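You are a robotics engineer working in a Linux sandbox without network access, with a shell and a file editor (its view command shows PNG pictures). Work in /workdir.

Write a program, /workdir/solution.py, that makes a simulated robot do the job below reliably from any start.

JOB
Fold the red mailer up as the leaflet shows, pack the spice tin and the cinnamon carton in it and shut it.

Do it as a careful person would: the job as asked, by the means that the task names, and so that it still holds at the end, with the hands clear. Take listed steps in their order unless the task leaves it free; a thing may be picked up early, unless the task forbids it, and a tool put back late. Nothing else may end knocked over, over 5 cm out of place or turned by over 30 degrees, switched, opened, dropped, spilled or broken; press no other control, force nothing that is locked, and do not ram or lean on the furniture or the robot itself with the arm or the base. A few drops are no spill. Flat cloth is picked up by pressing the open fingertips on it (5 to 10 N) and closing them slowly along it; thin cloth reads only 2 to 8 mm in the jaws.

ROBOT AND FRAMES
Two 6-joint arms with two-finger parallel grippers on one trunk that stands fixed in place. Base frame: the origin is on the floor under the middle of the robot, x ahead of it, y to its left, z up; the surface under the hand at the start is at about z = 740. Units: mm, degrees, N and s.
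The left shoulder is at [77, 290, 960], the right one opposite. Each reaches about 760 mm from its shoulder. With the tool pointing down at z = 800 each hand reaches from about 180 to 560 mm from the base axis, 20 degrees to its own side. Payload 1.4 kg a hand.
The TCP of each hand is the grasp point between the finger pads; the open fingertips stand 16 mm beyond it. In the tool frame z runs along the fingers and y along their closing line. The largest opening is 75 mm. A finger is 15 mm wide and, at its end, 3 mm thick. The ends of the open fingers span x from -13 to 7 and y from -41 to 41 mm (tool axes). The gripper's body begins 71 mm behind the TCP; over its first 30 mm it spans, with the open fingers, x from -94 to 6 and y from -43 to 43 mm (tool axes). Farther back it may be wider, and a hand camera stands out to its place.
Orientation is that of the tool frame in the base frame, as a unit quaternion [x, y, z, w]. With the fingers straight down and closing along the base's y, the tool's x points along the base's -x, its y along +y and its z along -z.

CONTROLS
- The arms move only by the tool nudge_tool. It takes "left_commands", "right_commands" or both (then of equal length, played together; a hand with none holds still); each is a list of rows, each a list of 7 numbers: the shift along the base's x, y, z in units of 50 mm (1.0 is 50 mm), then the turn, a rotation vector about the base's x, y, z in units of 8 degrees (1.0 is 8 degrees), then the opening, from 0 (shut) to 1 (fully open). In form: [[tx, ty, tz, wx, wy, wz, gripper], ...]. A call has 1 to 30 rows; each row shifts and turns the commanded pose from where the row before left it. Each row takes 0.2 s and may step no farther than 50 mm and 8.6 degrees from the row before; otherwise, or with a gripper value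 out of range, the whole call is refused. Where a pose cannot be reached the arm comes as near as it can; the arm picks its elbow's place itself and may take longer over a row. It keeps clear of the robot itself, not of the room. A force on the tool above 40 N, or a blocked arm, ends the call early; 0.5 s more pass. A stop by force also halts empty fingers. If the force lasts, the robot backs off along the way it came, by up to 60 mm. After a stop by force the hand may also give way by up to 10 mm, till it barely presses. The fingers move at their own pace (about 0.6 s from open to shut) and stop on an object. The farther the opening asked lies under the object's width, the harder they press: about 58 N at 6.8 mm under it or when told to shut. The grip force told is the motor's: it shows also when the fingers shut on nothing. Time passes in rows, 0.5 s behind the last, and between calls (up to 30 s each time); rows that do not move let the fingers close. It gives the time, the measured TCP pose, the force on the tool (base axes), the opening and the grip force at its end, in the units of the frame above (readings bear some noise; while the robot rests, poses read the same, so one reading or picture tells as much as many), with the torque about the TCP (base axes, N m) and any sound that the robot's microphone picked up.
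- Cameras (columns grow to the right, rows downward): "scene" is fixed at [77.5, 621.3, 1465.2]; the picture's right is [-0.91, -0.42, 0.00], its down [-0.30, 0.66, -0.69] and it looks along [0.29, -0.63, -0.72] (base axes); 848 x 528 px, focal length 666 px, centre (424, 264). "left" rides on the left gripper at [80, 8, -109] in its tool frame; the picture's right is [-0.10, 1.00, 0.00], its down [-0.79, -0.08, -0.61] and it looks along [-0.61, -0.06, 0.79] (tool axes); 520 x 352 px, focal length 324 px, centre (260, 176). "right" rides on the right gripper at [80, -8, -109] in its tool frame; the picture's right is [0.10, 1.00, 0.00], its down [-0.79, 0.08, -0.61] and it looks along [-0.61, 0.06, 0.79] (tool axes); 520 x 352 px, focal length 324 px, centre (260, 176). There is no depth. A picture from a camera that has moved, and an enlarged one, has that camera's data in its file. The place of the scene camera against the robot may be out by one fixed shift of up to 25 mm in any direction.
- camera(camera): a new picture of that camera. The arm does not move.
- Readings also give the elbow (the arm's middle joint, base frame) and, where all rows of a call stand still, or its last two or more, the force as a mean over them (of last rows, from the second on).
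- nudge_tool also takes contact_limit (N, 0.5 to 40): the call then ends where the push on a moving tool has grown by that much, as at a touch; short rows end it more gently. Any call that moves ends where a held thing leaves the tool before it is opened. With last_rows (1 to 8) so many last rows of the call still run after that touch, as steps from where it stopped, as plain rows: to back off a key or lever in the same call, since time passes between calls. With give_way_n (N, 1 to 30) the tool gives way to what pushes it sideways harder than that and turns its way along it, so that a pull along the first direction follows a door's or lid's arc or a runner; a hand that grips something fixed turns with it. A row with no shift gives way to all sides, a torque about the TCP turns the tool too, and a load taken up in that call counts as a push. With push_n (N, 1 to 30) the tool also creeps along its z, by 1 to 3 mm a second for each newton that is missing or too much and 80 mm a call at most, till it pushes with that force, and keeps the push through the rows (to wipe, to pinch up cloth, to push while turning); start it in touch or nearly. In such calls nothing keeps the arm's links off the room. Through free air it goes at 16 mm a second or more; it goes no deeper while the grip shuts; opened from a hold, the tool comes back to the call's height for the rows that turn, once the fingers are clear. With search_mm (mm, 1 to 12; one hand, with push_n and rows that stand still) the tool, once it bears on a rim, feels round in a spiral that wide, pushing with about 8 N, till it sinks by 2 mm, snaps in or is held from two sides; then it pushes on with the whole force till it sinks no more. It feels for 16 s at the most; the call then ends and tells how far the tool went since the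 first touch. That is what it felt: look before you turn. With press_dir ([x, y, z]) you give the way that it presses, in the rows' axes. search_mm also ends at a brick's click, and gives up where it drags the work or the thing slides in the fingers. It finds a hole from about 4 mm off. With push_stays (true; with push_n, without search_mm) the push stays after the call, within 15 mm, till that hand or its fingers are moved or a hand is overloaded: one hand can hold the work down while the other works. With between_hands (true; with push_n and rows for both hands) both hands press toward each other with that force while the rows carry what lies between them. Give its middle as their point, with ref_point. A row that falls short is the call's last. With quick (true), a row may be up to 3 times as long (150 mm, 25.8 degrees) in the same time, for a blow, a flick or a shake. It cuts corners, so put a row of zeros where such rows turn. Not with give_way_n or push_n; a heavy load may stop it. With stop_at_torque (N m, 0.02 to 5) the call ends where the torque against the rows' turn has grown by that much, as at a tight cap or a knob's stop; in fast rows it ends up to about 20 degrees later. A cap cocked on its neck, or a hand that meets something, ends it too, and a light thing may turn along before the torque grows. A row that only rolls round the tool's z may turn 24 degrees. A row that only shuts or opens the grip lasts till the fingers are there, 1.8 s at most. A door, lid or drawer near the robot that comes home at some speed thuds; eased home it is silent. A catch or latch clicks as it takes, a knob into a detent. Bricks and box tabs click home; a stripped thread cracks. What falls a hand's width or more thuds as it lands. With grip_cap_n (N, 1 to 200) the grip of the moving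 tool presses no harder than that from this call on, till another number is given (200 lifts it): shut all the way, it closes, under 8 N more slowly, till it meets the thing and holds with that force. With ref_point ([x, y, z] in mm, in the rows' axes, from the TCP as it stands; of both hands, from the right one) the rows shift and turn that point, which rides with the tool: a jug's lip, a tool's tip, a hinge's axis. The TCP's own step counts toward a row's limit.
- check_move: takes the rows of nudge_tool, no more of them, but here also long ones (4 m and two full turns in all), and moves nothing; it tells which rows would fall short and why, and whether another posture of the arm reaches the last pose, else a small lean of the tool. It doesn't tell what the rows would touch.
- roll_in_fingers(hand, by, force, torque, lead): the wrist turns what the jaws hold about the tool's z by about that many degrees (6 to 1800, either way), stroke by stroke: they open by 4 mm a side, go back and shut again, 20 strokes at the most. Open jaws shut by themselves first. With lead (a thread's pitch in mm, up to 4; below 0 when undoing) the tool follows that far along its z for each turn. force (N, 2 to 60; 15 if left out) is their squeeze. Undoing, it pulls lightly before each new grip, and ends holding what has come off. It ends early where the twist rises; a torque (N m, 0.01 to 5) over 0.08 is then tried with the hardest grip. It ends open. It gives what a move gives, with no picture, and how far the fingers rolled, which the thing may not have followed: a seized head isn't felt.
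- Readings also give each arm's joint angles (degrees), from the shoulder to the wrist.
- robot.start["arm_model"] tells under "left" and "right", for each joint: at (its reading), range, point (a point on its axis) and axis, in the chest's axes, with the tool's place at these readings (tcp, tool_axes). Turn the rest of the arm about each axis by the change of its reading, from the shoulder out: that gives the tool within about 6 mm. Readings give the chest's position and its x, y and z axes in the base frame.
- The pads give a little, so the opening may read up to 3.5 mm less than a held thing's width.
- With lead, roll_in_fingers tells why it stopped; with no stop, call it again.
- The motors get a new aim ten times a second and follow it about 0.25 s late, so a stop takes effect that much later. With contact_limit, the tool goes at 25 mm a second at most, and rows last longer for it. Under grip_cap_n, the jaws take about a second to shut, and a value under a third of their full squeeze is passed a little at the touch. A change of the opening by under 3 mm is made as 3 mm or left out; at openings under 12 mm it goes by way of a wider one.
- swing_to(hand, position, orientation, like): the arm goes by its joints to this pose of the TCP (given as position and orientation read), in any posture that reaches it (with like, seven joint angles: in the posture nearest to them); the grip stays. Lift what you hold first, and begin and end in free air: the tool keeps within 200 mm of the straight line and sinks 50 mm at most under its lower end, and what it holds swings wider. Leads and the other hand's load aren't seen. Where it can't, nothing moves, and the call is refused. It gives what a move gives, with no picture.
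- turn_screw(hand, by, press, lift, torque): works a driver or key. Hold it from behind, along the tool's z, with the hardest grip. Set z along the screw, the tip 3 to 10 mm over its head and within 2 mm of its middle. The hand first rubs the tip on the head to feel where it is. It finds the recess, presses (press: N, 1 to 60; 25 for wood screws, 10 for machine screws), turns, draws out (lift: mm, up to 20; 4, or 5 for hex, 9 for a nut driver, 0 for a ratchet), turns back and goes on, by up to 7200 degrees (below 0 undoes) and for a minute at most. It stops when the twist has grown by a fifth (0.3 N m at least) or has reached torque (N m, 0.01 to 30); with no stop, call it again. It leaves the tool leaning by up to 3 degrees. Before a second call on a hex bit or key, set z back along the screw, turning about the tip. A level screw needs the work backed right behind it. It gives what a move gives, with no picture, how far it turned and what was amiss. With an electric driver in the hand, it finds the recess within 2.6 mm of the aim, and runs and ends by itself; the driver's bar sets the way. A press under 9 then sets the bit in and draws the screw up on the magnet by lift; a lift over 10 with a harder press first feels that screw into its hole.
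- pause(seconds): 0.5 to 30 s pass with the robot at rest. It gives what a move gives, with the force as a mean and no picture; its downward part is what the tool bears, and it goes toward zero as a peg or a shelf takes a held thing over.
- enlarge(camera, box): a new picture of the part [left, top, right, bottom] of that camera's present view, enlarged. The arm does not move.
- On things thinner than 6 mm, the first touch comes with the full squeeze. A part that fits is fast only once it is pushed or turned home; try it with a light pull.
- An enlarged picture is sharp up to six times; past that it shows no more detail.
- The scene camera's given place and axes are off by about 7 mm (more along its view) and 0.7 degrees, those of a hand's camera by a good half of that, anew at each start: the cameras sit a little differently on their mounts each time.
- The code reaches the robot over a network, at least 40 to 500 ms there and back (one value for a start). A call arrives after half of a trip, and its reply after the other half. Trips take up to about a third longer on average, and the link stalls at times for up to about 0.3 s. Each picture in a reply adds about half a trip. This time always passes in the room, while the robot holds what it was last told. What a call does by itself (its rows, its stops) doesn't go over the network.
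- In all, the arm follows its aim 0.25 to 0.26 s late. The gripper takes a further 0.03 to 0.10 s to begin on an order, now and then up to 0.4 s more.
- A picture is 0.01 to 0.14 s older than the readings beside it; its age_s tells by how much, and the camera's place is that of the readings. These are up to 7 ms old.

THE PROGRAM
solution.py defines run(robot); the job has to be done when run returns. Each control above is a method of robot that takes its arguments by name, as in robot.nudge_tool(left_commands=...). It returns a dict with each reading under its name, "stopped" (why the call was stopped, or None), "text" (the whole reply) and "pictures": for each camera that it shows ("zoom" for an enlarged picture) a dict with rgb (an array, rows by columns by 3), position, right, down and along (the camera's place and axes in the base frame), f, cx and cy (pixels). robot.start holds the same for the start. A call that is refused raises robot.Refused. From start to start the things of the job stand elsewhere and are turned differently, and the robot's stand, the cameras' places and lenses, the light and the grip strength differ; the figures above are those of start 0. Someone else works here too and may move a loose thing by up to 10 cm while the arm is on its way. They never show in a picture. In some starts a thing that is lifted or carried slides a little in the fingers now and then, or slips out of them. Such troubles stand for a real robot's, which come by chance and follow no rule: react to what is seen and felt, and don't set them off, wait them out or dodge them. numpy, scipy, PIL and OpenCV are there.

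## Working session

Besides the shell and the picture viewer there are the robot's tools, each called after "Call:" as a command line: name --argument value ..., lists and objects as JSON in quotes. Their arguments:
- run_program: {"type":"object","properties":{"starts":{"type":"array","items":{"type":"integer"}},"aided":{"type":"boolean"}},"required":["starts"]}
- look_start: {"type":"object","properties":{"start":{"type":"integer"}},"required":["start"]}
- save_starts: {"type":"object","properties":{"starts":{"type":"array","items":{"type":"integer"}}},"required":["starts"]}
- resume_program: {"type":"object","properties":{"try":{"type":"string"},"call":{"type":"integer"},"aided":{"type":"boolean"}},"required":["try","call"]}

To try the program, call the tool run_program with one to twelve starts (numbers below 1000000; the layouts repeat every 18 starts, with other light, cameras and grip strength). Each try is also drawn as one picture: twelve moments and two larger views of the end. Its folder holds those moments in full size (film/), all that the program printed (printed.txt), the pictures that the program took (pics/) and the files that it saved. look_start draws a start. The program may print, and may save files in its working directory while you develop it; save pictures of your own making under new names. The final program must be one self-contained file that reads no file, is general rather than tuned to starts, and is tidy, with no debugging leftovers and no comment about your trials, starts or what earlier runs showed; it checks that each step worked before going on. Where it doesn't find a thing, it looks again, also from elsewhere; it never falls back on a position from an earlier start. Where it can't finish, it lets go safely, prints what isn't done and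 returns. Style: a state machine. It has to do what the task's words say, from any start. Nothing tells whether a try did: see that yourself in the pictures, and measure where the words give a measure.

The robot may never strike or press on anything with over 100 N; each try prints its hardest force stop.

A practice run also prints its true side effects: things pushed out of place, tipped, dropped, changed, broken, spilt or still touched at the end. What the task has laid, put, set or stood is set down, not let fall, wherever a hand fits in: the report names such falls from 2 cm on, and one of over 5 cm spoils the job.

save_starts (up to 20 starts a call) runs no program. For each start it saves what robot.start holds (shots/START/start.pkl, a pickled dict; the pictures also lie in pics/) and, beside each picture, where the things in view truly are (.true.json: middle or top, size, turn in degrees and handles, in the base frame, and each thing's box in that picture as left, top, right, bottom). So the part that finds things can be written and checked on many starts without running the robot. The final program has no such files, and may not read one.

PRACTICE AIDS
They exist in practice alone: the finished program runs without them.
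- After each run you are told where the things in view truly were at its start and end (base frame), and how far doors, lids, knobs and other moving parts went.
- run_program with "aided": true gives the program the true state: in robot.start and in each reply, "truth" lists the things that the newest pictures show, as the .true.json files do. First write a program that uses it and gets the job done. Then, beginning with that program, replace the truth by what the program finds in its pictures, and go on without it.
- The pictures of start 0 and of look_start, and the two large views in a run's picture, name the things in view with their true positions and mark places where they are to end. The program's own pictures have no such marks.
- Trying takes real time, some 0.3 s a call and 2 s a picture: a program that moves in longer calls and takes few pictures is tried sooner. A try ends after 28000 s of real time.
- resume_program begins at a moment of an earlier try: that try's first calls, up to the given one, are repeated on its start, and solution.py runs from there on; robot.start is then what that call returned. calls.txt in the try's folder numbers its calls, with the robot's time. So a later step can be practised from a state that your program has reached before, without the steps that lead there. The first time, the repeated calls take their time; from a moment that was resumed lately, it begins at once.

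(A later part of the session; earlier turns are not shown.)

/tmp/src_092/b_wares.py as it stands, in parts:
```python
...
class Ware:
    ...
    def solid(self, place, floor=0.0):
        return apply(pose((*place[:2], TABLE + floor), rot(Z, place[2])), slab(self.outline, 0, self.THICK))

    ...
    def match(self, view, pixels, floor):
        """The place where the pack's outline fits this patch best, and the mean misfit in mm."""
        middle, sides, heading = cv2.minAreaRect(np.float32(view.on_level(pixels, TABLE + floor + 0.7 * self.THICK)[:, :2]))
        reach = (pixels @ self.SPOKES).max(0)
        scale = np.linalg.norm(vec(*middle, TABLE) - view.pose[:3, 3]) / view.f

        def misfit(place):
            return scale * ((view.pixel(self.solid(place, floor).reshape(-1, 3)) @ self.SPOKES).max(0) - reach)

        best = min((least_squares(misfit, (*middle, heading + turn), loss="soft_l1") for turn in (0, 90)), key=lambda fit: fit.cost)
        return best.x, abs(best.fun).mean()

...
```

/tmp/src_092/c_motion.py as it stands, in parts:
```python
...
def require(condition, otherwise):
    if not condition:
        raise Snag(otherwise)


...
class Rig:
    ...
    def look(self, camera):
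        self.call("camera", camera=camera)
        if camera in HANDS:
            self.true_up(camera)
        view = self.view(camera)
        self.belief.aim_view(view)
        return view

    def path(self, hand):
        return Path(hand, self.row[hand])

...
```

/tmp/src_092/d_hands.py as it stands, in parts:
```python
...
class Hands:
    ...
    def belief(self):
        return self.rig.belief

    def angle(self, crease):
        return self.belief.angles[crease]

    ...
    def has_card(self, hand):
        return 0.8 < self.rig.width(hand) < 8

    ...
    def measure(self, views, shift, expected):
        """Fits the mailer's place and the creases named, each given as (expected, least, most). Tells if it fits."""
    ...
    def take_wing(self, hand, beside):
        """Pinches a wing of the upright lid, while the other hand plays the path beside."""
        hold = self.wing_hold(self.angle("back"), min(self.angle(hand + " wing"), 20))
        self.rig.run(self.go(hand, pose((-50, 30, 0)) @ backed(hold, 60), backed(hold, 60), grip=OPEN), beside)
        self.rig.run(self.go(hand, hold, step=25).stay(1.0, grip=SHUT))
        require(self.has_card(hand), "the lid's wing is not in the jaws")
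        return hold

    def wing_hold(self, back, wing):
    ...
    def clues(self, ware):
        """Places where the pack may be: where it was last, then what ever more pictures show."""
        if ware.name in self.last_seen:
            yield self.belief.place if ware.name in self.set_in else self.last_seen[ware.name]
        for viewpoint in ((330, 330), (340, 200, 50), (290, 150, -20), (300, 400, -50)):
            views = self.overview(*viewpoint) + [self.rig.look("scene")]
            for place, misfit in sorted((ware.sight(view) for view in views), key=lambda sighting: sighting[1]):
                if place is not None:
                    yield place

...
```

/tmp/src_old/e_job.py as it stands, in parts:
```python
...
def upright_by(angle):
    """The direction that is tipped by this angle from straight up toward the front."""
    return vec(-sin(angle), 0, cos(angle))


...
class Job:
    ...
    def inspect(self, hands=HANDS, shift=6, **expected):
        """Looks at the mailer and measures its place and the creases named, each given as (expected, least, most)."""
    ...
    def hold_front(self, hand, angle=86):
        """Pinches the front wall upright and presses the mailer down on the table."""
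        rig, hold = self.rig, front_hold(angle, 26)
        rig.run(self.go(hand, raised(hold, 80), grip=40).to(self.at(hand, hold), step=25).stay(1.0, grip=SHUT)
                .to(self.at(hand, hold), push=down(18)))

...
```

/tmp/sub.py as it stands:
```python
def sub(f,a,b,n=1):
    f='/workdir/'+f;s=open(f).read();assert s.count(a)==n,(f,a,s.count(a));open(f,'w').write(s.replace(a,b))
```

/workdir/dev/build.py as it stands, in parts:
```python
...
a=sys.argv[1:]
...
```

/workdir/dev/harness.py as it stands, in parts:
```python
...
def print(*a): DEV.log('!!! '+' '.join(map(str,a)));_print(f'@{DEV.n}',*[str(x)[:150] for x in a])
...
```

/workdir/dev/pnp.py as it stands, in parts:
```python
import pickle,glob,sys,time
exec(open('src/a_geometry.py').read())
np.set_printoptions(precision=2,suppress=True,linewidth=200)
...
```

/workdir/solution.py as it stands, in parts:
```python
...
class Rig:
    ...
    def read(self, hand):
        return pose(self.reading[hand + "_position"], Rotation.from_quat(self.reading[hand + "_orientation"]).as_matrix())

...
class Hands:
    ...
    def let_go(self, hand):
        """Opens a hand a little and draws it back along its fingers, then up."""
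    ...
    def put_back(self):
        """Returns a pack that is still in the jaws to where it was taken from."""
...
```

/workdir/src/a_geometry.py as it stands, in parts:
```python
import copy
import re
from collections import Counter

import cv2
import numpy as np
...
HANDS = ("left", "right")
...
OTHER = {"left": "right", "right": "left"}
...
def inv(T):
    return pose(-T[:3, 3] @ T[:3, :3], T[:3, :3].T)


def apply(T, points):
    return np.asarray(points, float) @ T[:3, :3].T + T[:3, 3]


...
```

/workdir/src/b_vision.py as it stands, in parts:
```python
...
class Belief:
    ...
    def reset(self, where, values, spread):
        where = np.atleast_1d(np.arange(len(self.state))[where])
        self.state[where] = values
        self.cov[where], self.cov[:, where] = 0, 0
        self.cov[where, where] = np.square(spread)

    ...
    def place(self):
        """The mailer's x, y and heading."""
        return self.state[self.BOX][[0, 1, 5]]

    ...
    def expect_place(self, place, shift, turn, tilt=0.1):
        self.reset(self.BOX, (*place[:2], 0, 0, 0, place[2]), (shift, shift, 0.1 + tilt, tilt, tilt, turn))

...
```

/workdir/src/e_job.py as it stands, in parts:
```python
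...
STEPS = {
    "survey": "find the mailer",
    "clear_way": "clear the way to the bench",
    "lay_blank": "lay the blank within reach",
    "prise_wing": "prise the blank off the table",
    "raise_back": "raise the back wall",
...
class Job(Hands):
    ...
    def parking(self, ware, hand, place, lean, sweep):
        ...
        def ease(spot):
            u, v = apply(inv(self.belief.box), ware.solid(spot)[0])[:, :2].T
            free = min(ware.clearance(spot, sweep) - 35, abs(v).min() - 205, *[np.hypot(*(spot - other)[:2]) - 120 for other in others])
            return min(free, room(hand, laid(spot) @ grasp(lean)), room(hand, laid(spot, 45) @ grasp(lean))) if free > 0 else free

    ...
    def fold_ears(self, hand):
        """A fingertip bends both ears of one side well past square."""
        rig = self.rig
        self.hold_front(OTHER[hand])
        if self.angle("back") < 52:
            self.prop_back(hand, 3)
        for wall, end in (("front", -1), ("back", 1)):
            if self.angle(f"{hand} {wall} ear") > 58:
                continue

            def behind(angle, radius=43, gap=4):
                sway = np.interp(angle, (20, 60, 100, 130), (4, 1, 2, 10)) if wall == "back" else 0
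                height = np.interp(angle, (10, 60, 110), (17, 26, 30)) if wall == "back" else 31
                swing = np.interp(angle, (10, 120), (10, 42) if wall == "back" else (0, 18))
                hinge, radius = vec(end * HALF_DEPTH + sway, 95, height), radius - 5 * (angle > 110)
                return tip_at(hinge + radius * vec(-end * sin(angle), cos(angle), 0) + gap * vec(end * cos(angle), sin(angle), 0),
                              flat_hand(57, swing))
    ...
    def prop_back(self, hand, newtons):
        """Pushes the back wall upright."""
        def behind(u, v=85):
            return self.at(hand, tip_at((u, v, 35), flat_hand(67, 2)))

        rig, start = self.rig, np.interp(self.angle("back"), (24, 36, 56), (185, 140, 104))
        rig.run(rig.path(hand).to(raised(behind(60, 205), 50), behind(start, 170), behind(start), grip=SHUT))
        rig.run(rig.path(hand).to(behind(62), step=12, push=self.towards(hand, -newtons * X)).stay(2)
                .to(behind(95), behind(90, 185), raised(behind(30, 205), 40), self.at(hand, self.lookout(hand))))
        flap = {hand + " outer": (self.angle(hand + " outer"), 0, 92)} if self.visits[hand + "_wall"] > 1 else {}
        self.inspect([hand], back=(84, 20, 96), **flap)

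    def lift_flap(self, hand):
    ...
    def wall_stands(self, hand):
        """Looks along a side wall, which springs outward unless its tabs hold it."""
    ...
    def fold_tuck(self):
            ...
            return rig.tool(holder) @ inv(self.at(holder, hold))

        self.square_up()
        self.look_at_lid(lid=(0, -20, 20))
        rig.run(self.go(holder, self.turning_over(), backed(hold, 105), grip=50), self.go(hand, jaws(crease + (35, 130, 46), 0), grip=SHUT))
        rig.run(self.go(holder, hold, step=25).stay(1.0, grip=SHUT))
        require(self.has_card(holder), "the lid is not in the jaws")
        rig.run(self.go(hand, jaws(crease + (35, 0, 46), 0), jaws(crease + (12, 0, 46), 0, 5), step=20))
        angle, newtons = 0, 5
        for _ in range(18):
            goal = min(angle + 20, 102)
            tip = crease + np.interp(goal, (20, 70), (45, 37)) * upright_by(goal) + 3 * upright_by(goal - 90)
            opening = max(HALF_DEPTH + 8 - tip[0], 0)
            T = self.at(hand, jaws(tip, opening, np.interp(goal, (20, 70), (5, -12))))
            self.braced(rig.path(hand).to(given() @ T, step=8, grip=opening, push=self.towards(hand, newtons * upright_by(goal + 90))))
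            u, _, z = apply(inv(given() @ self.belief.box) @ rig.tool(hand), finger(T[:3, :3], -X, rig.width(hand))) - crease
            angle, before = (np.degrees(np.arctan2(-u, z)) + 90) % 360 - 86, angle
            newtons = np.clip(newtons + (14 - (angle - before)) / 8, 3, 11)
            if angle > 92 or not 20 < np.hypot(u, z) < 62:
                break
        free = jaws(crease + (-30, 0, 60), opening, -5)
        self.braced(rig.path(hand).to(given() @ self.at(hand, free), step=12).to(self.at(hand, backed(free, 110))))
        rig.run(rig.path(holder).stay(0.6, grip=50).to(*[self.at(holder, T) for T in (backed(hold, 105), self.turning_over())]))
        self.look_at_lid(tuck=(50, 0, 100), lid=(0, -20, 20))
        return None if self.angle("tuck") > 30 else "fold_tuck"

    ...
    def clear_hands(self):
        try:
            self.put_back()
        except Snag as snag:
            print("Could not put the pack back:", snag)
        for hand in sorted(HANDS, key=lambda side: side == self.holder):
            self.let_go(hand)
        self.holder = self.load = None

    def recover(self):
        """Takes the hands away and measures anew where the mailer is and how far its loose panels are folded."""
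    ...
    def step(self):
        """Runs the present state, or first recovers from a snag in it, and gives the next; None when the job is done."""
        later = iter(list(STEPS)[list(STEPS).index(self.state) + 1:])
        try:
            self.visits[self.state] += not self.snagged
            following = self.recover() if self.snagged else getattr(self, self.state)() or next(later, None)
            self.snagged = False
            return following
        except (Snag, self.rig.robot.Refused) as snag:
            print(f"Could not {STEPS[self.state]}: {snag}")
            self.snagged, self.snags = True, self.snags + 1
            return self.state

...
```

```bash
cd /workdir && python3 - <<'P'
import sys; sys.path.insert(0,'/tmp')
from sub import sub
sub('src/e_job.py','''        flap = {hand + " outer": (self.angle(hand + " outer"), 0, 92)} if self.visits[hand + "_wall"] > 1 else {}
        self.inspect([hand], back=(84, 20, 96), **flap)
''','''        self.measure([rig.look(hand)], 6, {"back": (84, 20, 96)})
''')
sub('src/e_job.py','''        self.hold_front(OTHER[hand])
        clicks, tries = self.rig.clicks, self.visits[self.state]
        if hand == "left" or tries > 1:
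            self.prop_back(hand, 6)
        if tries == 1 or not self.wall_stands(hand):
''','''        """The left wall comes first, while the front and the back wall can still give."""
        self.hold_front(OTHER[hand], 86 if hand == "left" else 88)
        clicks, tries = self.rig.clicks, self.visits[self.state]
        if tries == 1 or not self.wall_stands(hand):
            if hand == "left":
                self.prop_back(hand, 6)
''')
P
grep -- '---' runs/092_start121/trace.txt | tr '\n' ' '; echo; grep -n "fold_tuck @" runs/092_start121/trace.txt; dev/tr.sh 092_start121 268 345 170 | head -100
```

```text
--- survey @0 --- clear_way @10 --- lay_blank @24 --- lay_blank @32 --- lay_blank @40 --- prise_wing @40 --- raise_back @59 --- centre @68 --- centre @75 --- bend_back @75 --- crease_back @83 --- lean_back @93 --- raise_front @101 --- right_ears @144 --- left_ears @155 --- left_wall @169 --- right_wall @191 --- pack_tin @216 --- pack_tin @230 --- pack_tin @236 --- pack_carton @240 --- pack_carton @260 --- pack_tight @264 --- pack_tight @270 --- fold_tuck @274 --- fold_tuck @302 --- fold_tuck @331 --- right_wing @350 --- left_wing @365 --- lower_lid @380 --- tuck_in @391 --- press_lid @419 --- end 
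359:--- fold_tuck @274
392:--- fold_tuck @302
426:--- fold_tuck @331
268 close_look l:[-1 216 159] lag[1 -1 1] F[5 -3 1] w75 [397 16 4]
fit l78 [396.5 5.9 2.6] f=90 b=89 lw=3
sight spice left [363.4 16.5 93.5] mis 2.1 err [-1.6 -9.5]
269 slide l:[-8 15 25] lag[-6 -3 -2] F[-4 2 4] w0 [397 16 4] carton[432 8 753 93 0]in[34 -10 13] tin[383 24 753 -87 0]in[-13 9 13]
270 slide l:[-2 217 159] lag[2 -2 1] F[3 -2 -1] w0 [397 16 4]
--- pack_tight @270
271 take_lookouts l:[-3 218 160] lag[3 -3 0] F[2 -1 -1] w75 r:[0 -217 158] lag[0 2 2] F[-3 -2 0] w75 [397 16 4]
272 close_look l:[-10 52 146] lag[0 0 -1] F[-5 6 -1] w75 [397 16 4]
274 close_look l:[0 215 160] lag[0 0 0] F[0 0 -1] w75 [397 16 4]
fit l77 [396.4 5.4 2.6] f=90 b=89 lw=3
sight spice left [381.2 14.1 90.9] mis 1.3 err [-1.8 -9.9]
--- fold_tuck @274
275 look_at_lid l:[10 152 229] lag[0 -2 1] F[2 1 0] w75 r:[10 -152 230] lag[0 2 0] F[-5 -3 -2] w75 [397 16 4]
fit r157 [392.1 11.5 2.6] f=90 b=90 l=-2 lw=3
fit l130 [392.9 9.6 2.7] f=90 b=90 lw=3
278 fold_tuck l:[58 151 183] lag[1 -3 2] F[0 1 0] w50 r:[94 -156 226] lag[0 1 0] F[-4 1 -2] w0 [397 16 4]
279 fold_tuck l:[59 60 133] lag[0 -2 -1] F[1 1 2] w2 [396 14 4] carton[431 6 753 93 0]in[34 -10 13] tin[382 22 753 -87 0]in[-13 9 13]
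280 fold_tuck r:[72 -26 224] lag[-1 1 3] F[7 0 0] w0 [396 14 4]
281 fold_tuck l:[60 62 133] lag[-1 -4 -1] F[-2 2 -1] w2 r:[58 -25 222] lag[0 1 3] F[10 -1 3] w21 [397 14 742 3] lid=2 TF=14
282 fold_tuck l:[60 61 133] lag[-1 -3 -1] F[-5 2 0] w2 r:[55 -24 218] lag[-5 3 -2] F[-1 -3 4] w32 [397 14 3] TF=20
283 fold_tuck l:[60 61 133] lag[-1 -3 -1] F[-3 2 0] w2 r:[58 -22 213] lag[-11 0 -5] F[1 1 5] w36 [397 14 3] TF=21
284 fold_tuck l:[60 61 132] lag[-1 -3 0] F[-5 1 0] w2 r:[57 -21 210] lag[-11 -1 -4] F[7 -1 7] w36 [397 14 3]
285 fold_tuck l:[60 61 132] lag[-1 -3 0] F[-5 2 0] w2 r:[57 -21 206] lag[-12 -1 -2] F[1 -2 6] w39 [397 14 3] TF=23
286 fold_tuck l:[59 61 132] lag[0 -3 0] F[-6 1 -1] w2 r:[58 -20 203] lag[-14 -2 -2] F[5 -1 7] w39 [397 14 3]
287 fold_tuck l:[60 61 132] lag[-1 -3 0] F[-6 2 1] w2 r:[58 -20 200] lag[-15 -2 -1] F[0 0 7] w38 [397 14 3]
288 fold_tuck l:[60 61 133] lag[-1 -3 -1] F[-3 2 1] w2 r:[59 -20 198] lag[-16 -2 0] F[1 0 8] w38 [397 14 3]
289 fold_tuck l:[59 61 132] lag[0 -3 0] F[-2 3 2] w2 r:[61 -20 196] lag[-18 -2 0] F[3 0 9] w41 [397 14 3] lid=4 TF=25
290 fold_tuck l:[58 61 132] lag[1 -3 0] F[-7 1 1] w2 r:[60 -20 195] lag[-18 -2 0] F[6 0 9] w41 [397 14 3]
291 fold_tuck l:[58 61 132] lag[1 -3 0] F[-6 3 1] w2 r:[60 -20 195] lag[-19 -2 0] F[10 1 10] w41 [397 14 3]
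292 fold_tuck l:[58 61 132] lag[1 -3 0] F[-7 3 0] w2 r:[60 -20 195] lag[-19 -2 0] F[8 1 10] w41 [397 14 3]
293 fold_tuck l:[58 61 133] lag[1 -3 -1] F[-7 2 1] w2 r:[60 -20 195] lag[-19 -2 0] F[7 0 8] w41 [397 14 3]
294 fold_tuck l:[58 61 133] lag[1 -3 -1] F[-6 2 1] w2 r:[60 -20 195] lag[-19 -2 0] F[3 -1 8] w41 [397 14 3]
295 fold_tuck l:[58 61 132] lag[1 -3 0] F[-6 2 1] w2 r:[61 -20 194] lag[-20 -2 0] F[11 0 9] w41 [397 14 2]
296 fold_tuck l:[58 61 132] lag[1 -3 0] F[-5 3 0] w2 r:[61 -20 194] lag[-20 -2 1] F[7 0 9] w41 [397 14 2] carton[432 6 753 91 0]in[35 -9 13]
297 fold_tuck l:[58 61 132] lag[1 -3 0] F[-6 1 1] w2 r:[60 -20 193] lag[-20 -2 1] F[3 -1 6] w41 [397 14 2]
298 fold_tuck l:[55 56 133] lag[4 2 -1] F[1 -1 0] w2 r:[58 -118 300] lag[-3 3 2] F[-8 2 -4] w42 [390 8 742 3] BW=91 carton[425 0 753 92 0]in[35 -10 13] lid=-0 tin[376 16 
299 fold_tuck l:[9 226 165] lag[1 -1 0] F[3 1 2] w50 [390 8 3]
300 look_at_lid l:[10 151 229] lag[0 -1 1] F[-2 1 -2] w74 r:[10 -152 228] lag[0 2 2] F[3 0 2] w74 [390 8 3]
fit l137 [386.1 1.1 1.2] f=90 b=90 l=2 t=11 lw=3
fit r128 [386.8 2.1 1.4] f=90 b=90 l=2 t=11 lw=3
--- fold_tuck @302
303 look_at_lid l:[9 151 230] lag[1 -1 0] F[-3 0 -2] w74 r:[10 -151 227] lag[0 1 3] F[6 2 3] w74 [390 8 3]
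fit r121 [389.3 1.5 1.4] f=90 b=90 l=3 t=12 lw=3
fit l129 [388. 3. 1.2] f=90 b=90 l=2 t=12 lw=3
306 fold_tuck l:[59 151 183] lag[0 -2 2] F[4 2 0] w50 r:[94 -157 226] lag[0 2 1] F[-5 1 -1] w0 [390 8 3]
307 fold_tuck l:[58 60 132] lag[1 -2 0] F[1 1 3] w2 [391 6 742 3] carton[425 -2 753 92 0]in[34 -10 13] LLW=1 tin[376 14 753 -88 0]in[-15 9 13]
308 fold_tuck r:[71 -27 224] lag[0 2 3] F[8 1 1] w0 [391 6 3]
309 fold_tuck l:[60 62 132] lag[-1 -4 0] F[-4 1 -1] w2 r:[53 -26 217] lag[4 2 7] F[9 0 2] w21 [392 7 742 2] carton[427 -2 753 91 0]in[35 -10 13] LLW=3 tin[378 15 753 -89 
310 fold_tuck l:[58 60 132] lag[1 -2 0] F[-6 0 1] w2 r:[59 -23 210] lag[-10 1 -3] F[-2 -1 1] w37 [391 6 2] carton[425 -3 753 91 0]in[34 -10 13] lid=2 tin[376 15 753 -89 0
311 fold_tuck l:[58 60 132] lag[1 -2 0] F[-4 1 2] w2 r:[57 -23 209] lag[-12 0 0] F[9 0 4] w36 [391 6 1] TF=24
312 fold_tuck l:[58 60 132] lag[1 -2 0] F[-4 0 1] w2 r:[56 -24 206] lag[-12 0 -3] F[0 -1 5] w39 [391 5 1]
313 fold_tuck l:[58 60 132] lag[1 -2 0] F[-1 3 -1] w2 r:[56 -23 204] lag[-13 0 -3] F[0 -2 6] w39 [391 6 1]
314 fold_tuck l:[58 60 132] lag[1 -2 0] F[-5 1 -1] w2 r:[55 -23 201] lag[-13 -1 -1] F[0 -1 7] w39 [391 6 1] TF=27
315 fold_tuck l:[57 60 132] lag[2 -2 0] F[-7 1 0] w2 r:[56 -22 198] lag[-15 -1 -1] F[3 -1 6] w39 [391 6 1]
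316 fold_tuck l:[57 60 132] lag[2 -2 0] F[-4 1 0] w2 r:[57 -22 196] lag[-16 -1 -1] F[2 -1 9] w42 [391 6 1]
317 fold_tuck l:[57 60 132] lag[2 -2 0] F[-4 2 1] w2 r:[57 -23 196] lag[-17 -1 -2] F[3 -1 10] w42 [391 6 1] TF=29
318 fold_tuck l:[57 60 132] lag[2 -2 0] F[-3 2 2] w2 r:[57 -23 196] lag[-17 -1 -3] F[3 -1 10] w42 [391 6 1]
319 fold_tuck l:[57 60 132] lag[2 -2 0] F[-2 4 1] w2 r:[57 -22 195] lag[-17 -1 -2] F[3 -1 10] w42 [391 6 1] LWT=90
320 fold_tuck l:[57 60 132] lag[2 -2 0] F[-5 1 1] w2 r:[57 -22 195] lag[-17 -1 -3] F[3 0 10] w42 [391 6 1]
321 fold_tuck l:[57 60 132] lag[2 -2 0] F[-7 1 0] w2 r:[56 -23 195] lag[-17 -1 -2] F[6 0 12] w42 [391 6 1] lid=3
322 fold_tuck l:[57 60 132] lag[2 -2 0] F[-7 0 0] w2 r:[56 -23 195] lag[-17 -1 -2] F[7 -2 10] w42 [391 6 1] TF=31
323 fold_tuck l:[57 60 132] lag[2 -2 0] F[-6 2 1] w2 r:[56 -23 195] lag[-17 -1 -3] F[5 -1 10] w42 [391 6 1]
324 fold_tuck l:[57 60 132] lag[2 -2 0] F[-6 1 1] w2 r:[56 -23 195] lag[-17 -1 -3] F[3 0 10] w42 [391 6 1]
325 fold_tuck l:[57 60 132] lag[2 -2 0] F[-5 1 -1] w2 r:[56 -23 195] lag[-17 -1 -3] F[4 -1 9] w42 [391 6 1]
326 fold_tuck l:[57 60 132] lag[2 -2 0] F[-5 2 -1] w2 r:[56 -23 195] lag[-17 -1 -3] F[3 0 10] w42 [391 6 1]
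327 fold_tuck l:[55 56 132] lag[4 2 0] F[-2 0 2] w2 r:[55 -117 299] lag[1 2 3] F[-9 1 -5] w42 [386 1 742 1] carton[420 -8 753 90 0]in[34 -10 13] lid=-0 tin[371 10 753 -89
328 fold_tuck l:[10 226 165] lag[0 -1 0] F[6 1 1] w50 [386 1 2]
329 look_at_lid l:[10 151 229] lag[0 -1 1] F[-3 1 -4] w75 r:[11 -151 228] lag[-1 1 2] F[4 1 2] w75 [386 1 2]
fit l159 [382.1 -5.4 0. ] f=90 b=90 t=14 lw=3
fit r159 [382.3 -4.9 0.2] f=90 b=90 t=14 lw=3
--- fold_tuck @331
332 look_at_lid l:[10 152 231] lag[0 -2 -1] F[3 0 0] w75 r:[11 -151 227] lag[-1 1 3] F[4 2 3] w75 [386 1 2]
fit r116 [384.7 -4.6 0.2] f=90 b=90 l=2 t=14 lw=3
fit l126 [383.7 -4.3 0.1] f=90 b=90 l=2 t=14 lw=3
335 fold_tuck l:[59 152 182] lag[0 -3 3] F[6 3 -1] w50 r:[95 -157 226] lag[-1 2 1] F[-4 0 -1] w0 [386 1 2]
336 fold_tuck l:[58 60 133] lag[1 -2 -1] F[0 1 1] w2 [386 -1 1] carton[421 -10 753 90 0]in[35 -10 13] tin[372 8 753 -89 0]in[-14 9 13]
337 fold_tuck r:[71 -27 224] lag[0 2 3] F[6 0 1] w0 [386 -1 1]
338 fold_tuck l:[60 61 133] lag[-1 -3 -1] F[-6 0 2] w2 r:[51 -25 217] lag[4 1 9] F[6 -2 3] w21 [388 -1 742 1] TF=25
339 fold_tuck l:[58 60 133] lag[1 -2 -1] F[-1 2 0] w2 r:[57 -23 211] lag[-9 1 -5] F[-1 -1 1] w38 [387 -1 0] lid=2
340 fold_tuck l:[58 60 133] lag[1 -2 -1] F[-1 3 1] w2 r:[55 -23 209] lag[-11 -1 -3] F[7 0 4] w37 [387 -1 0] TF=28
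341 fold_tuck l:[59 60 133] lag[0 -2 -1] F[-3 1 -1] w2 r:[53 -23 207] lag[-10 0 -4] F[1 -1 5] w37 [387 -1 0] TF=30
342 fold_tuck l:[58 60 133] lag[1 -2 -1] F[-3 2 1] w2 r:[54 -23 203] lag[-11 0 -4] F[0 -1 8] w40 [387 -1 0] TF=35
343 fold_tuck l:[58 60 133] lag[1 -2 -1] F[-3 1 -1] w2 r:[51 -22 198] lag[-8 -1 -3] F[2 0 7] w40 [387 -1 0] TF=44
344 fold_tuck l:[58 60 133] lag[1 -2 -1] F[-1 3 1] w2 r:[44 -23 185] lag[-2 0 4] F[-1 -1 8] w43 [387 -1 742 0] TF=75
345 fold_tuck l:[57 58 133] lag[2 0 -1] F[1 0 2] w2 r:[37 -29 156] lag[3 6 17] F[3 1 5] w43 [387 -2 1] TF=121
```

```bash
cd /workdir && cat > dev/ft.py <<'P'
import sys,re,numpy as np
for r in sys.argv[1:]:
    st={'TF':0,'lid':0};o=[]
    for l in open(r+'/trace.txt'):
        if l.startswith('--- fold_tuck') and o: o.append('||')
        if not re.match(r' *\d+ ',l): continue
        for n,v in re.findall(r' (\w+)=(-?\d+)',l): st[n]=int(v)
        m=re.search(r'fold_tuck l:\[(.*?)\].* r:\[(.*?)\] lag\[(.*?)\] F\[(.*?)\] w(\d+)',l)
        if m:
            p=np.array(m[2].split(),float);w=int(m[5])
            if w<5 or p[2]>260: continue
            u,z=p[0]-w/2-59,p[2]-181+w/2*.15
            o.append(f"{st['TF']+st['lid']}/{np.degrees(np.arctan2(-u,z)):.0f}/{np.hypot(u,z):.0f}")
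    print(r[5:],' '.join(o)[:190])
P
python3 dev/ft.py runs/092_* runs/089_*
```

```text
092_start108 19/14/45 22/21/45 25/26/43 26/28/43 43/42/42 83/79/43 109/105/41
092_start110 
092_start112 17/14/46 21/23/47 23/25/46 28/31/42 40/42/40 80/77/46 108/104/43
092_start115 18/14/47 20/19/46 22/22/45 26/27/45 42/41/41 82/79/42 105/101/40
092_start116 17/11/46 20/18/46 23/22/43 23/25/41 29/30/39 52/53/38 92/91/41
092_start117 19/14/47 22/19/46 28/26/46 52/49/44 74/71/41 91/88/40
092_start118 19/14/46 22/19/46 29/26/45 47/42/43 74/70/41 93/89/38
092_start120 20/15/45 23/21/43 23/24/41 30/31/40 61/58/39 90/86/42 106/103/40
092_start121 16/15/44 22/27/44 23/29/40 23/32/37 25/38/35 25/39/32 25/42/30 25/44/27 29/46/26 29/49/26 29/49/26 29/49/26 29/49/26 29/49/26 29/49/25 29/49/25 29/52/25 || 24/24/41 22/30/37 26/33/37 26/39/3
092_start123 19/20/46 22/25/45 24/29/44 28/33/44 48/52/43 86/85/48 103/100/46
092_start124 19/18/44 24/27/45 24/27/42 26/30/41 30/34/40 53/55/38 97/93/45
092_start125 18/21/43 22/28/44 22/31/43 24/36/41 27/41/37 28/43/35 33/48/34 63/70/36 119/113/55
089_start101 17/16/45 21/24/45 24/28/43 28/33/41 42/45/41 81/79/46 108/104/44
089_start103 17/19/45 20/27/44 22/29/42 22/33/40 28/41/38 40/50/38 82/85/45 116/113/47
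089_start104 19/16/46 21/23/45 24/29/44 26/33/43 39/44/40 80/80/48 108/105/45
089_start107 
089_start90 18/13/47 21/20/47 23/23/44 26/27/42 41/41/42 79/76/45 104/99/41
089_start91 18/11/47 21/16/48 23/20/46 26/23/45 55/49/42 81/75/41 102/97/38
089_start92 20/17/46 24/24/45 24/27/43 26/29/41 38/40/39 81/77/48 104/99/42
089_start93 18/17/49 19/23/48 19/25/47 24/29/47 40/44/44 77/78/45 94/94/41
089_start94 17/14/47 21/21/45 25/26/44 32/32/42 52/52/41 84/83/43 101/98/40
089_start95 16/15/45 20/25/46 22/28/44 24/32/41 26/35/38 34/44/38 78/79/43 110/107/47
089_start96 17/14/48 21/21/47 24/24/44 27/29/42 52/51/41 85/81/41 106/103/42
089_start99 19/13/48 21/18/46 24/22/45 44/41/43 76/74/46 94/89/41
```

```bash
cd /workdir && python3 - <<'P'
import sys; sys.path.insert(0,'/tmp')
from sub import sub
sub('src/e_job.py','''        angle, newtons = 0, 5
''','''        angle, radius, newtons = 0, 45, 5
''')
sub('src/e_job.py','''            tip = crease + np.interp(goal, (20, 70), (45, 37)) * upright_by(goal) + 3 * upright_by(goal - 90)
''','''            lever = np.interp(goal, (20, 70), (45, 37)) + 1.5 * max(40 - radius, 0)
            tip = crease + lever * upright_by(goal) + 3 * upright_by(goal - 90)
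''')
sub('src/e_job.py','''newtons * upright_by(goal + 90))))''','''newtons * upright_by(goal + 78))))''')
sub('src/e_job.py','''            angle, before = (np.degrees(np.arctan2(-u, z)) + 90) % 360 - 86, angle
''','''            before, angle, radius = angle, (np.degrees(np.arctan2(-u, z)) + 90) % 360 - 86, np.hypot(u, z)
''')
sub('src/e_job.py','''not 20 < np.hypot(u, z) < 62''','''not 20 < radius < 62''')
P
dev/tr.sh 092_start123 10 40 170; python3 dev/build.py --resume 092_start121 274 --stop right_wing
```

```text
fit l208 [334.3 0.9 -19.9]
fit r190 [333.3 0.9 -19.9]
--- clear_way @10
11 overview l:[-117 306 218] lag[0 1 1] F[-1 -1 -1] w75 r:[108 -314 218] lag[0 2 1] F[-4 -1 -2] w75 [335 3 -20]
sight cinna left None mis inf
sight cinna right [408.7 -343.8 138.6] mis 1.4 err [-3.3 -6.8]
sight cinna scene [405.5 -334.4 -42.6] mis 1.4 err [-6.5 2.6]
15 close_look r:[119 -272 102] lag[0 1 -1] F[-1 -1 2] w75 [335 3 -20]
sight cinna right [407.7 -343.2 138.9] mis 1.2 err [-4.3 -6.2]
17 clear_way r:[106 -252 173] lag[1 1 1] F[-4 -3 -2] w75 [335 3 -20]
18 overview l:[-117 307 218] lag[-1 1 1] F[-1 -2 -1] w75 r:[108 -313 218] lag[0 0 1] F[-3 1 -2] w75 [335 3 -20]
sight spice left [454.8 313.3 61.6] mis 1.5 err [-1.2 -4.7]
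sight spice right None mis inf
sight spice scene [446.5 325.7 64.6] mis 2.4 err [-9.5 7.7]
22 close_look l:[-8 262 100] lag[4 0 1] F[-4 0 -1] w75 [335 3 -20]
trued left [-3.3 1.3 -0.8] [0. 0.4 0.1]
sight spice left [457.4 315.7 61.3] mis 1.4 err [1.4 -2.3]
24 close_look l:[0 265 102] lag[-2 0 -1] F[-2 -1 -1] w75 [335 3 -20]
sight spice left [456.7 317.2 61.8] mis 1.4 err [0.7 -0.8]
26 take l:[11 337 21] lag[-3 2 -9] F[-5 -3 7] w75 [335 3 -20] tin[492 265 750 70 0]
!!! Could not clear the way to the bench: a finger came down on the spice tin
--- clear_way @26
27 let_go l:[13 337 21] lag[-2 0 -1] F[0 -1 1] w75 [335 3 -20]
28 let_go l:[10 319 178] lag[-2 1 1] F[-1 0 -4] w75 [335 3 -20]
29 let_go r:[109 -313 219] lag[0 0 0] F[0 1 -2] w75 [335 3 -20]
30 overview l:[-40 132 221] lag[-3 0 -2] F[-3 1 -1] w75 r:[53 -129 220] lag[0 -2 -1] F[-2 -2 -1] w75 [335 3 -20]
fit r146 [333. 1.7 -19.9]
fit l147 [333.8 0.3 -20.1]
fit s291 [333.9 0.6 -20. ]
--- clear_way @33
34 close_look r:[119 -271 100] lag[-1 -1 1] F[4 2 0] w75 [335 3 -20]
sight cinna right [409.7 -344.3 -41.6] mis 1.0 err [-2.3 -7.3]
36 clear_way r:[107 -252 172] lag[0 1 2] F[-5 -4 -2] w75 [335 3 -20]
37 close_look l:[0 266 101] lag[-4 0 0] F[0 0 0] w75 [335 3 -20]
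sight spice left [492.4 267.1 70.1] mis 1.5 err [0.4 2.1]
39 close_look l:[20 231 102] lag[-2 0 -2] F[-6 1 -1] w75 [335 3 -20]
sight spice left [491.7 265.5 70.1] mis 1.4 err [-0.3 0.5]
runs/092_start121
```

Call:
resume_program --try "092_start121" --call 274 --aided true

```text
start 121: the program ran to its end; ended at 673 s after 18 calls; force stops 0; side effects: none; picture: runs/093_start121/film.png
truly, at the start (base frame, mm): red mailer middle [464.0, 43.0, 741.0], turned -102.0 degrees; spice tin middle [570.0, 367.0, 750.0], turned 35.0 degrees; red mailer inside top [468.0, 42.0, 743.0], turned -102.0 degrees; cinnamon carton middle [623.0, -241.0, 750.0], turned -68.0 degrees; red mailer right inner wall middle [422.0, -155.0, 741.0], turned to 0.0 degrees (shut 90.0, open 0.0); red mailer left inner wall middle [506.0, 240.0, 741.0], turned to 0.0 degrees (shut 90.0, open 0.0); red mailer right wall top middle [430.0, -121.0, 741.0], turned to 0.0 degrees (shut 90.0, open 0.0); red mailer left front ear middle [401.0, 180.0, 741.0], turned to -0.0 degrees (shut 90.0, open 0.0)
truly, at the end (base frame, mm): red mailer middle [397.0, 12.0, 741.0], turned -86.0 degrees; spice tin middle [383.0, 20.0, 753.0], turned -87.0 degrees; red mailer inside top [401.0, 12.0, 743.0], turned -86.0 degrees; cinnamon carton middle [432.0, 4.0, 753.0], turned 93.0 degrees; red mailer right lid wing middle [462.0, -95.0, 864.0], turned to 0.0 degrees (shut 90.0, open 0.0); red mailer left lid wing middle [447.0, 126.0, 865.0], turned to 2.6 degrees (shut 90.0, open 0.0); red mailer tuck flap middle [432.0, 14.0, 939.0], turned to 51.3 degrees (shut 90.0, open 0.0); red mailer right wall top middle [403.0, -83.0, 807.0], turned to 90.3 degrees (shut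 90.0, open 0.0); red mailer left wall top middle [391.0, 107.0, 807.0], turned to 89.9 degrees (shut 90.0, open 0.0); red mailer lid middle [455.0, 15.0, 864.0], turned to 0.6 degrees (shut 90.0, open 0.0); red mailer right outer wall middle [404.0, -87.0, 774.0], turned to 89.6 degrees (shut 90.0, open 0.0); red mailer right inner wall middle [403.0, -79.0, 774.0], turned to 89.0 degrees (shut 90.0, open 0.0); red mailer right back ear middle [436.0, -81.0, 773.0], turned to 89.5 degrees (shut 90.0, open 0.0); red mailer left outer wall middle [391.0, 110.0, 774.0], turned to 89.6 degrees (shut 90.0, open 0.0); red mailer right front ear middle [370.0, -85.0, 773.0], turned to 89.5 degrees (shut 90.0, open 0.0); red mailer left inner wall middle [392.0, 103.0, 775.0], turned to 89.4 degrees (shut 90.0, open 0.0)
truly, parts that move: red mailer right inner wall turns from 90 (shut) to 0 (open) degrees: 0 at the start, 0 to 108.8 on the way, 89 at the end; red mailer left inner wall turns from 90 (shut) to 0 (open) degrees: 0 at the start, -0.1 to 108.8 on the way, 89.4 at the end; red mailer right wall top turns from 90 (shut) to 0 (open) degrees: 0 at the start, -0.7 to 99.5 on the way, 90.3 at the end; red mailer left front ear turns from 90 (shut) to 0 (open) degrees: -0 at the start, -0 to 160.5 on the way, 89.5 at the end; red mailer front wall turns from 90 (shut) to 0 (open) degrees: 0 at the start, 0 to 103.9 on the way, 89.4 at the end; red mailer right front ear turns from 90 (shut) to 0 (open) degrees: -0 at the start, -0 to 154.2 on the way, 89.5 at the end; red mailer right outer wall turns from 90 (shut) to 0 (open) degrees: -0 at the start, -0.4 to 90.4 on the way, 89.6 at the end; red mailer left outer wall turns from 90 (shut) to 0 (open) degrees: -0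 at the start, -0 to 90.4 on the way, 89.6 at the end
again {'lay_blank': 3}
```

```bash
cd /workdir && python3 - <<'P'
import sys; sys.path.insert(0,'/tmp')
from sub import sub
sub('src/a_geometry.py','''import copy
''','''"""Folds the flat red mailer into a box, packs the spice tin and the cinnamon carton in it and shuts it.

A model of the mailer's panels is fitted to the pictures; one filter keeps the mailer's place, its crease angles and the
arms' errors. The soft arms exert a force by aiming beyond where they are to be. `Job` is the state machine.
"""

import copy
''')
sub('src/e_job.py','''        try:
            self.put_back()
        except Snag as snag:
            print("Could not put the pack back:", snag)
        for hand in sorted(HANDS, key=lambda side: side == self.holder):
            self.let_go(hand)
        self.holder = self.load = None
''','''        """Sets down what is carried and draws both hands away, last the one that holds the mailer."""
        hands = sorted(HANDS, key=lambda side: side == self.holder)
        for action in (self.put_back, *[partial(self.let_go, hand) for hand in hands]):
            try:
                action()
            except (Snag, self.rig.robot.Refused) as snag:
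                print("Could not let go as planned:", snag)
        self.holder = self.load = None
''')
sub('src/a_geometry.py','''from collections import Counter
''','''from collections import Counter
from functools import partial
''')
sub('src/e_job.py','''        except (Snag, self.rig.robot.Refused) as snag:
            self.clear_hands()
            print(f"Stopped: {snag}. Not done:", ", ".join(list(STEPS.values())[list(STEPS).index(self.state):]))
''','''        except Exception as reason:
            print(f"Stopped: {reason}. Not done:", ", ".join(list(STEPS.values())[list(STEPS).index(self.state):]))
            self.clear_hands()
''')
P
python3 dev/build.py --final; python3 - <<'P'
import ast,re,collections
s=open('/workdir/solution.py').read();t=ast.parse(s)
words=collections.Counter(re.findall(r'\w+',s))
for n in ast.walk(t):
    if isinstance(n,(ast.FunctionDef,ast.ClassDef)) and words[n.name]<2: print('unused def',n.name)
    if isinstance(n,ast.FunctionDef):
        st=collections.Counter(x.id for x in ast.walk(n) if isinstance(x,ast.Name) and isinstance(x.ctx,ast.Store))
        ld=set(x.id for x in ast.walk(n) if isinstance(x,ast.Name) and isinstance(x.ctx,ast.Load))
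        for v in list(st)+[a.arg for a in n.args.args]:
            if v not in ld and v not in('_','self'): print('unused',n.name,v)
for n in t.body:
    if isinstance(n,ast.Assign):
        for x in ast.walk(n):
            if isinstance(x,ast.Name) and isinstance(x.ctx,ast.Store) and words[x.id]<2: print('unused const',x.id)
L=s.split('\n');print(len(L),[(k,sum(len(l)>k for l in L)) for k in(120,130,140,150)])
for m in set(re.findall(r'self\.(\w+)',s)):
    if words[m]<2: print('attr',m)
P
grep -n "take_wing\|leave_wing\|wing_hold\|tilt=" solution.py
```

```text
unused match sides
unused clues misfit
unused parking u
unused ease u
1951 [(120, 83), (130, 27), (140, 4), (150, 0)]
365:    def expect_place(self, place, shift, turn, tilt=0.1):
1079:    def take_wing(self, hand, beside):
1081:        hold = self.wing_hold(self.angle("back"), min(self.angle(hand + " wing"), 20))
1087:    def wing_hold(self, back, wing):
1091:    def leave_wing(self, hand, hold):
1435:        self.take_wing(hand, self.press(holder, standing(-20, 188, edge_hand(38)), 14, grip=OPEN))
1437:        rig.run(self.go(hand, self.wing_hold(95, -10), step=15).stay(0.6).stay(0.6, grip=OPEN).to(self.at(hand, leant), step=20)
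1439:        self.leave_wing(hand, pose(-30 * X) @ leant)
```

```bash
cd /workdir && python3 - <<'P'
import sys; sys.path.insert(0,'/tmp')
from sub import sub
sub('src/b_wares.py','middle, sides, heading = cv2','middle, _, heading = cv2')
sub('src/d_hands.py','for place, misfit in sorted((ware.sight','for place, _ in sorted((ware.sight')
sub('src/e_job.py','''            u, v = apply(inv(self.belief.box), ware.solid(spot)[0])[:, :2].T
''','''            v = apply(inv(self.belief.box), ware.solid(spot)[0])[:, 1]
''')
sub('src/b_vision.py','''    def expect_place(self, place, shift, turn, tilt=0.1):
        self.reset(self.BOX, (*place[:2], 0, 0, 0, place[2]), (shift, shift, 0.1 + tilt, tilt, tilt, turn))''','''    def expect_place(self, place, shift, turn):
        self.reset(self.BOX, (*place[:2], 0, 0, 0, place[2]), (shift, shift, 0.2, 0.1, 0.1, turn))''')
sub('src/d_hands.py','''        require(self.has_card(hand), "the lid's wing is not in the jaws")
        return hold
''','''        require(self.has_card(hand), "the lid's wing is not in the jaws")
''')
P
grep -n "expect_place(" src/*.py | cut -c1-150; python3 dev/build.py; cp -r src /tmp/src_094
```

```text
src/b_vision.py:175:    def expect_place(self, place, shift, turn):
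src/d_hands.py:219:        belief.expect_place(belief.place, min(shift, 40), min(shift / 3, 10))
src/d_hands.py:221:            belief.expect_place(belief.search_place(views, belief.place, shift, 54), 40, 10)
src/d_hands.py:224:                belief.expect_place(belief.search_place(views, belief.place, 42, 18), 6, 2)
src/d_hands.py:282:            belief.expect_place(BENCH, 8, 3)
src/e_job.py:52:        self.belief.expect_place((380, 0, 0), 40, 10)
src/e_job.py:125:        self.belief.expect_place(goal, 30, 10)
src/e_job.py:260:        self.belief.expect_place(BENCH, 8, 3)
src/e_job.py:327:        self.belief.expect_place(self.belief.place + sideways * (sideways @ (before - rig.lag(holder))), 3, 1)
src/e_job.py:651:        self.belief.expect_place(self.belief.place + given()[:3, 3], 5, 2)
```

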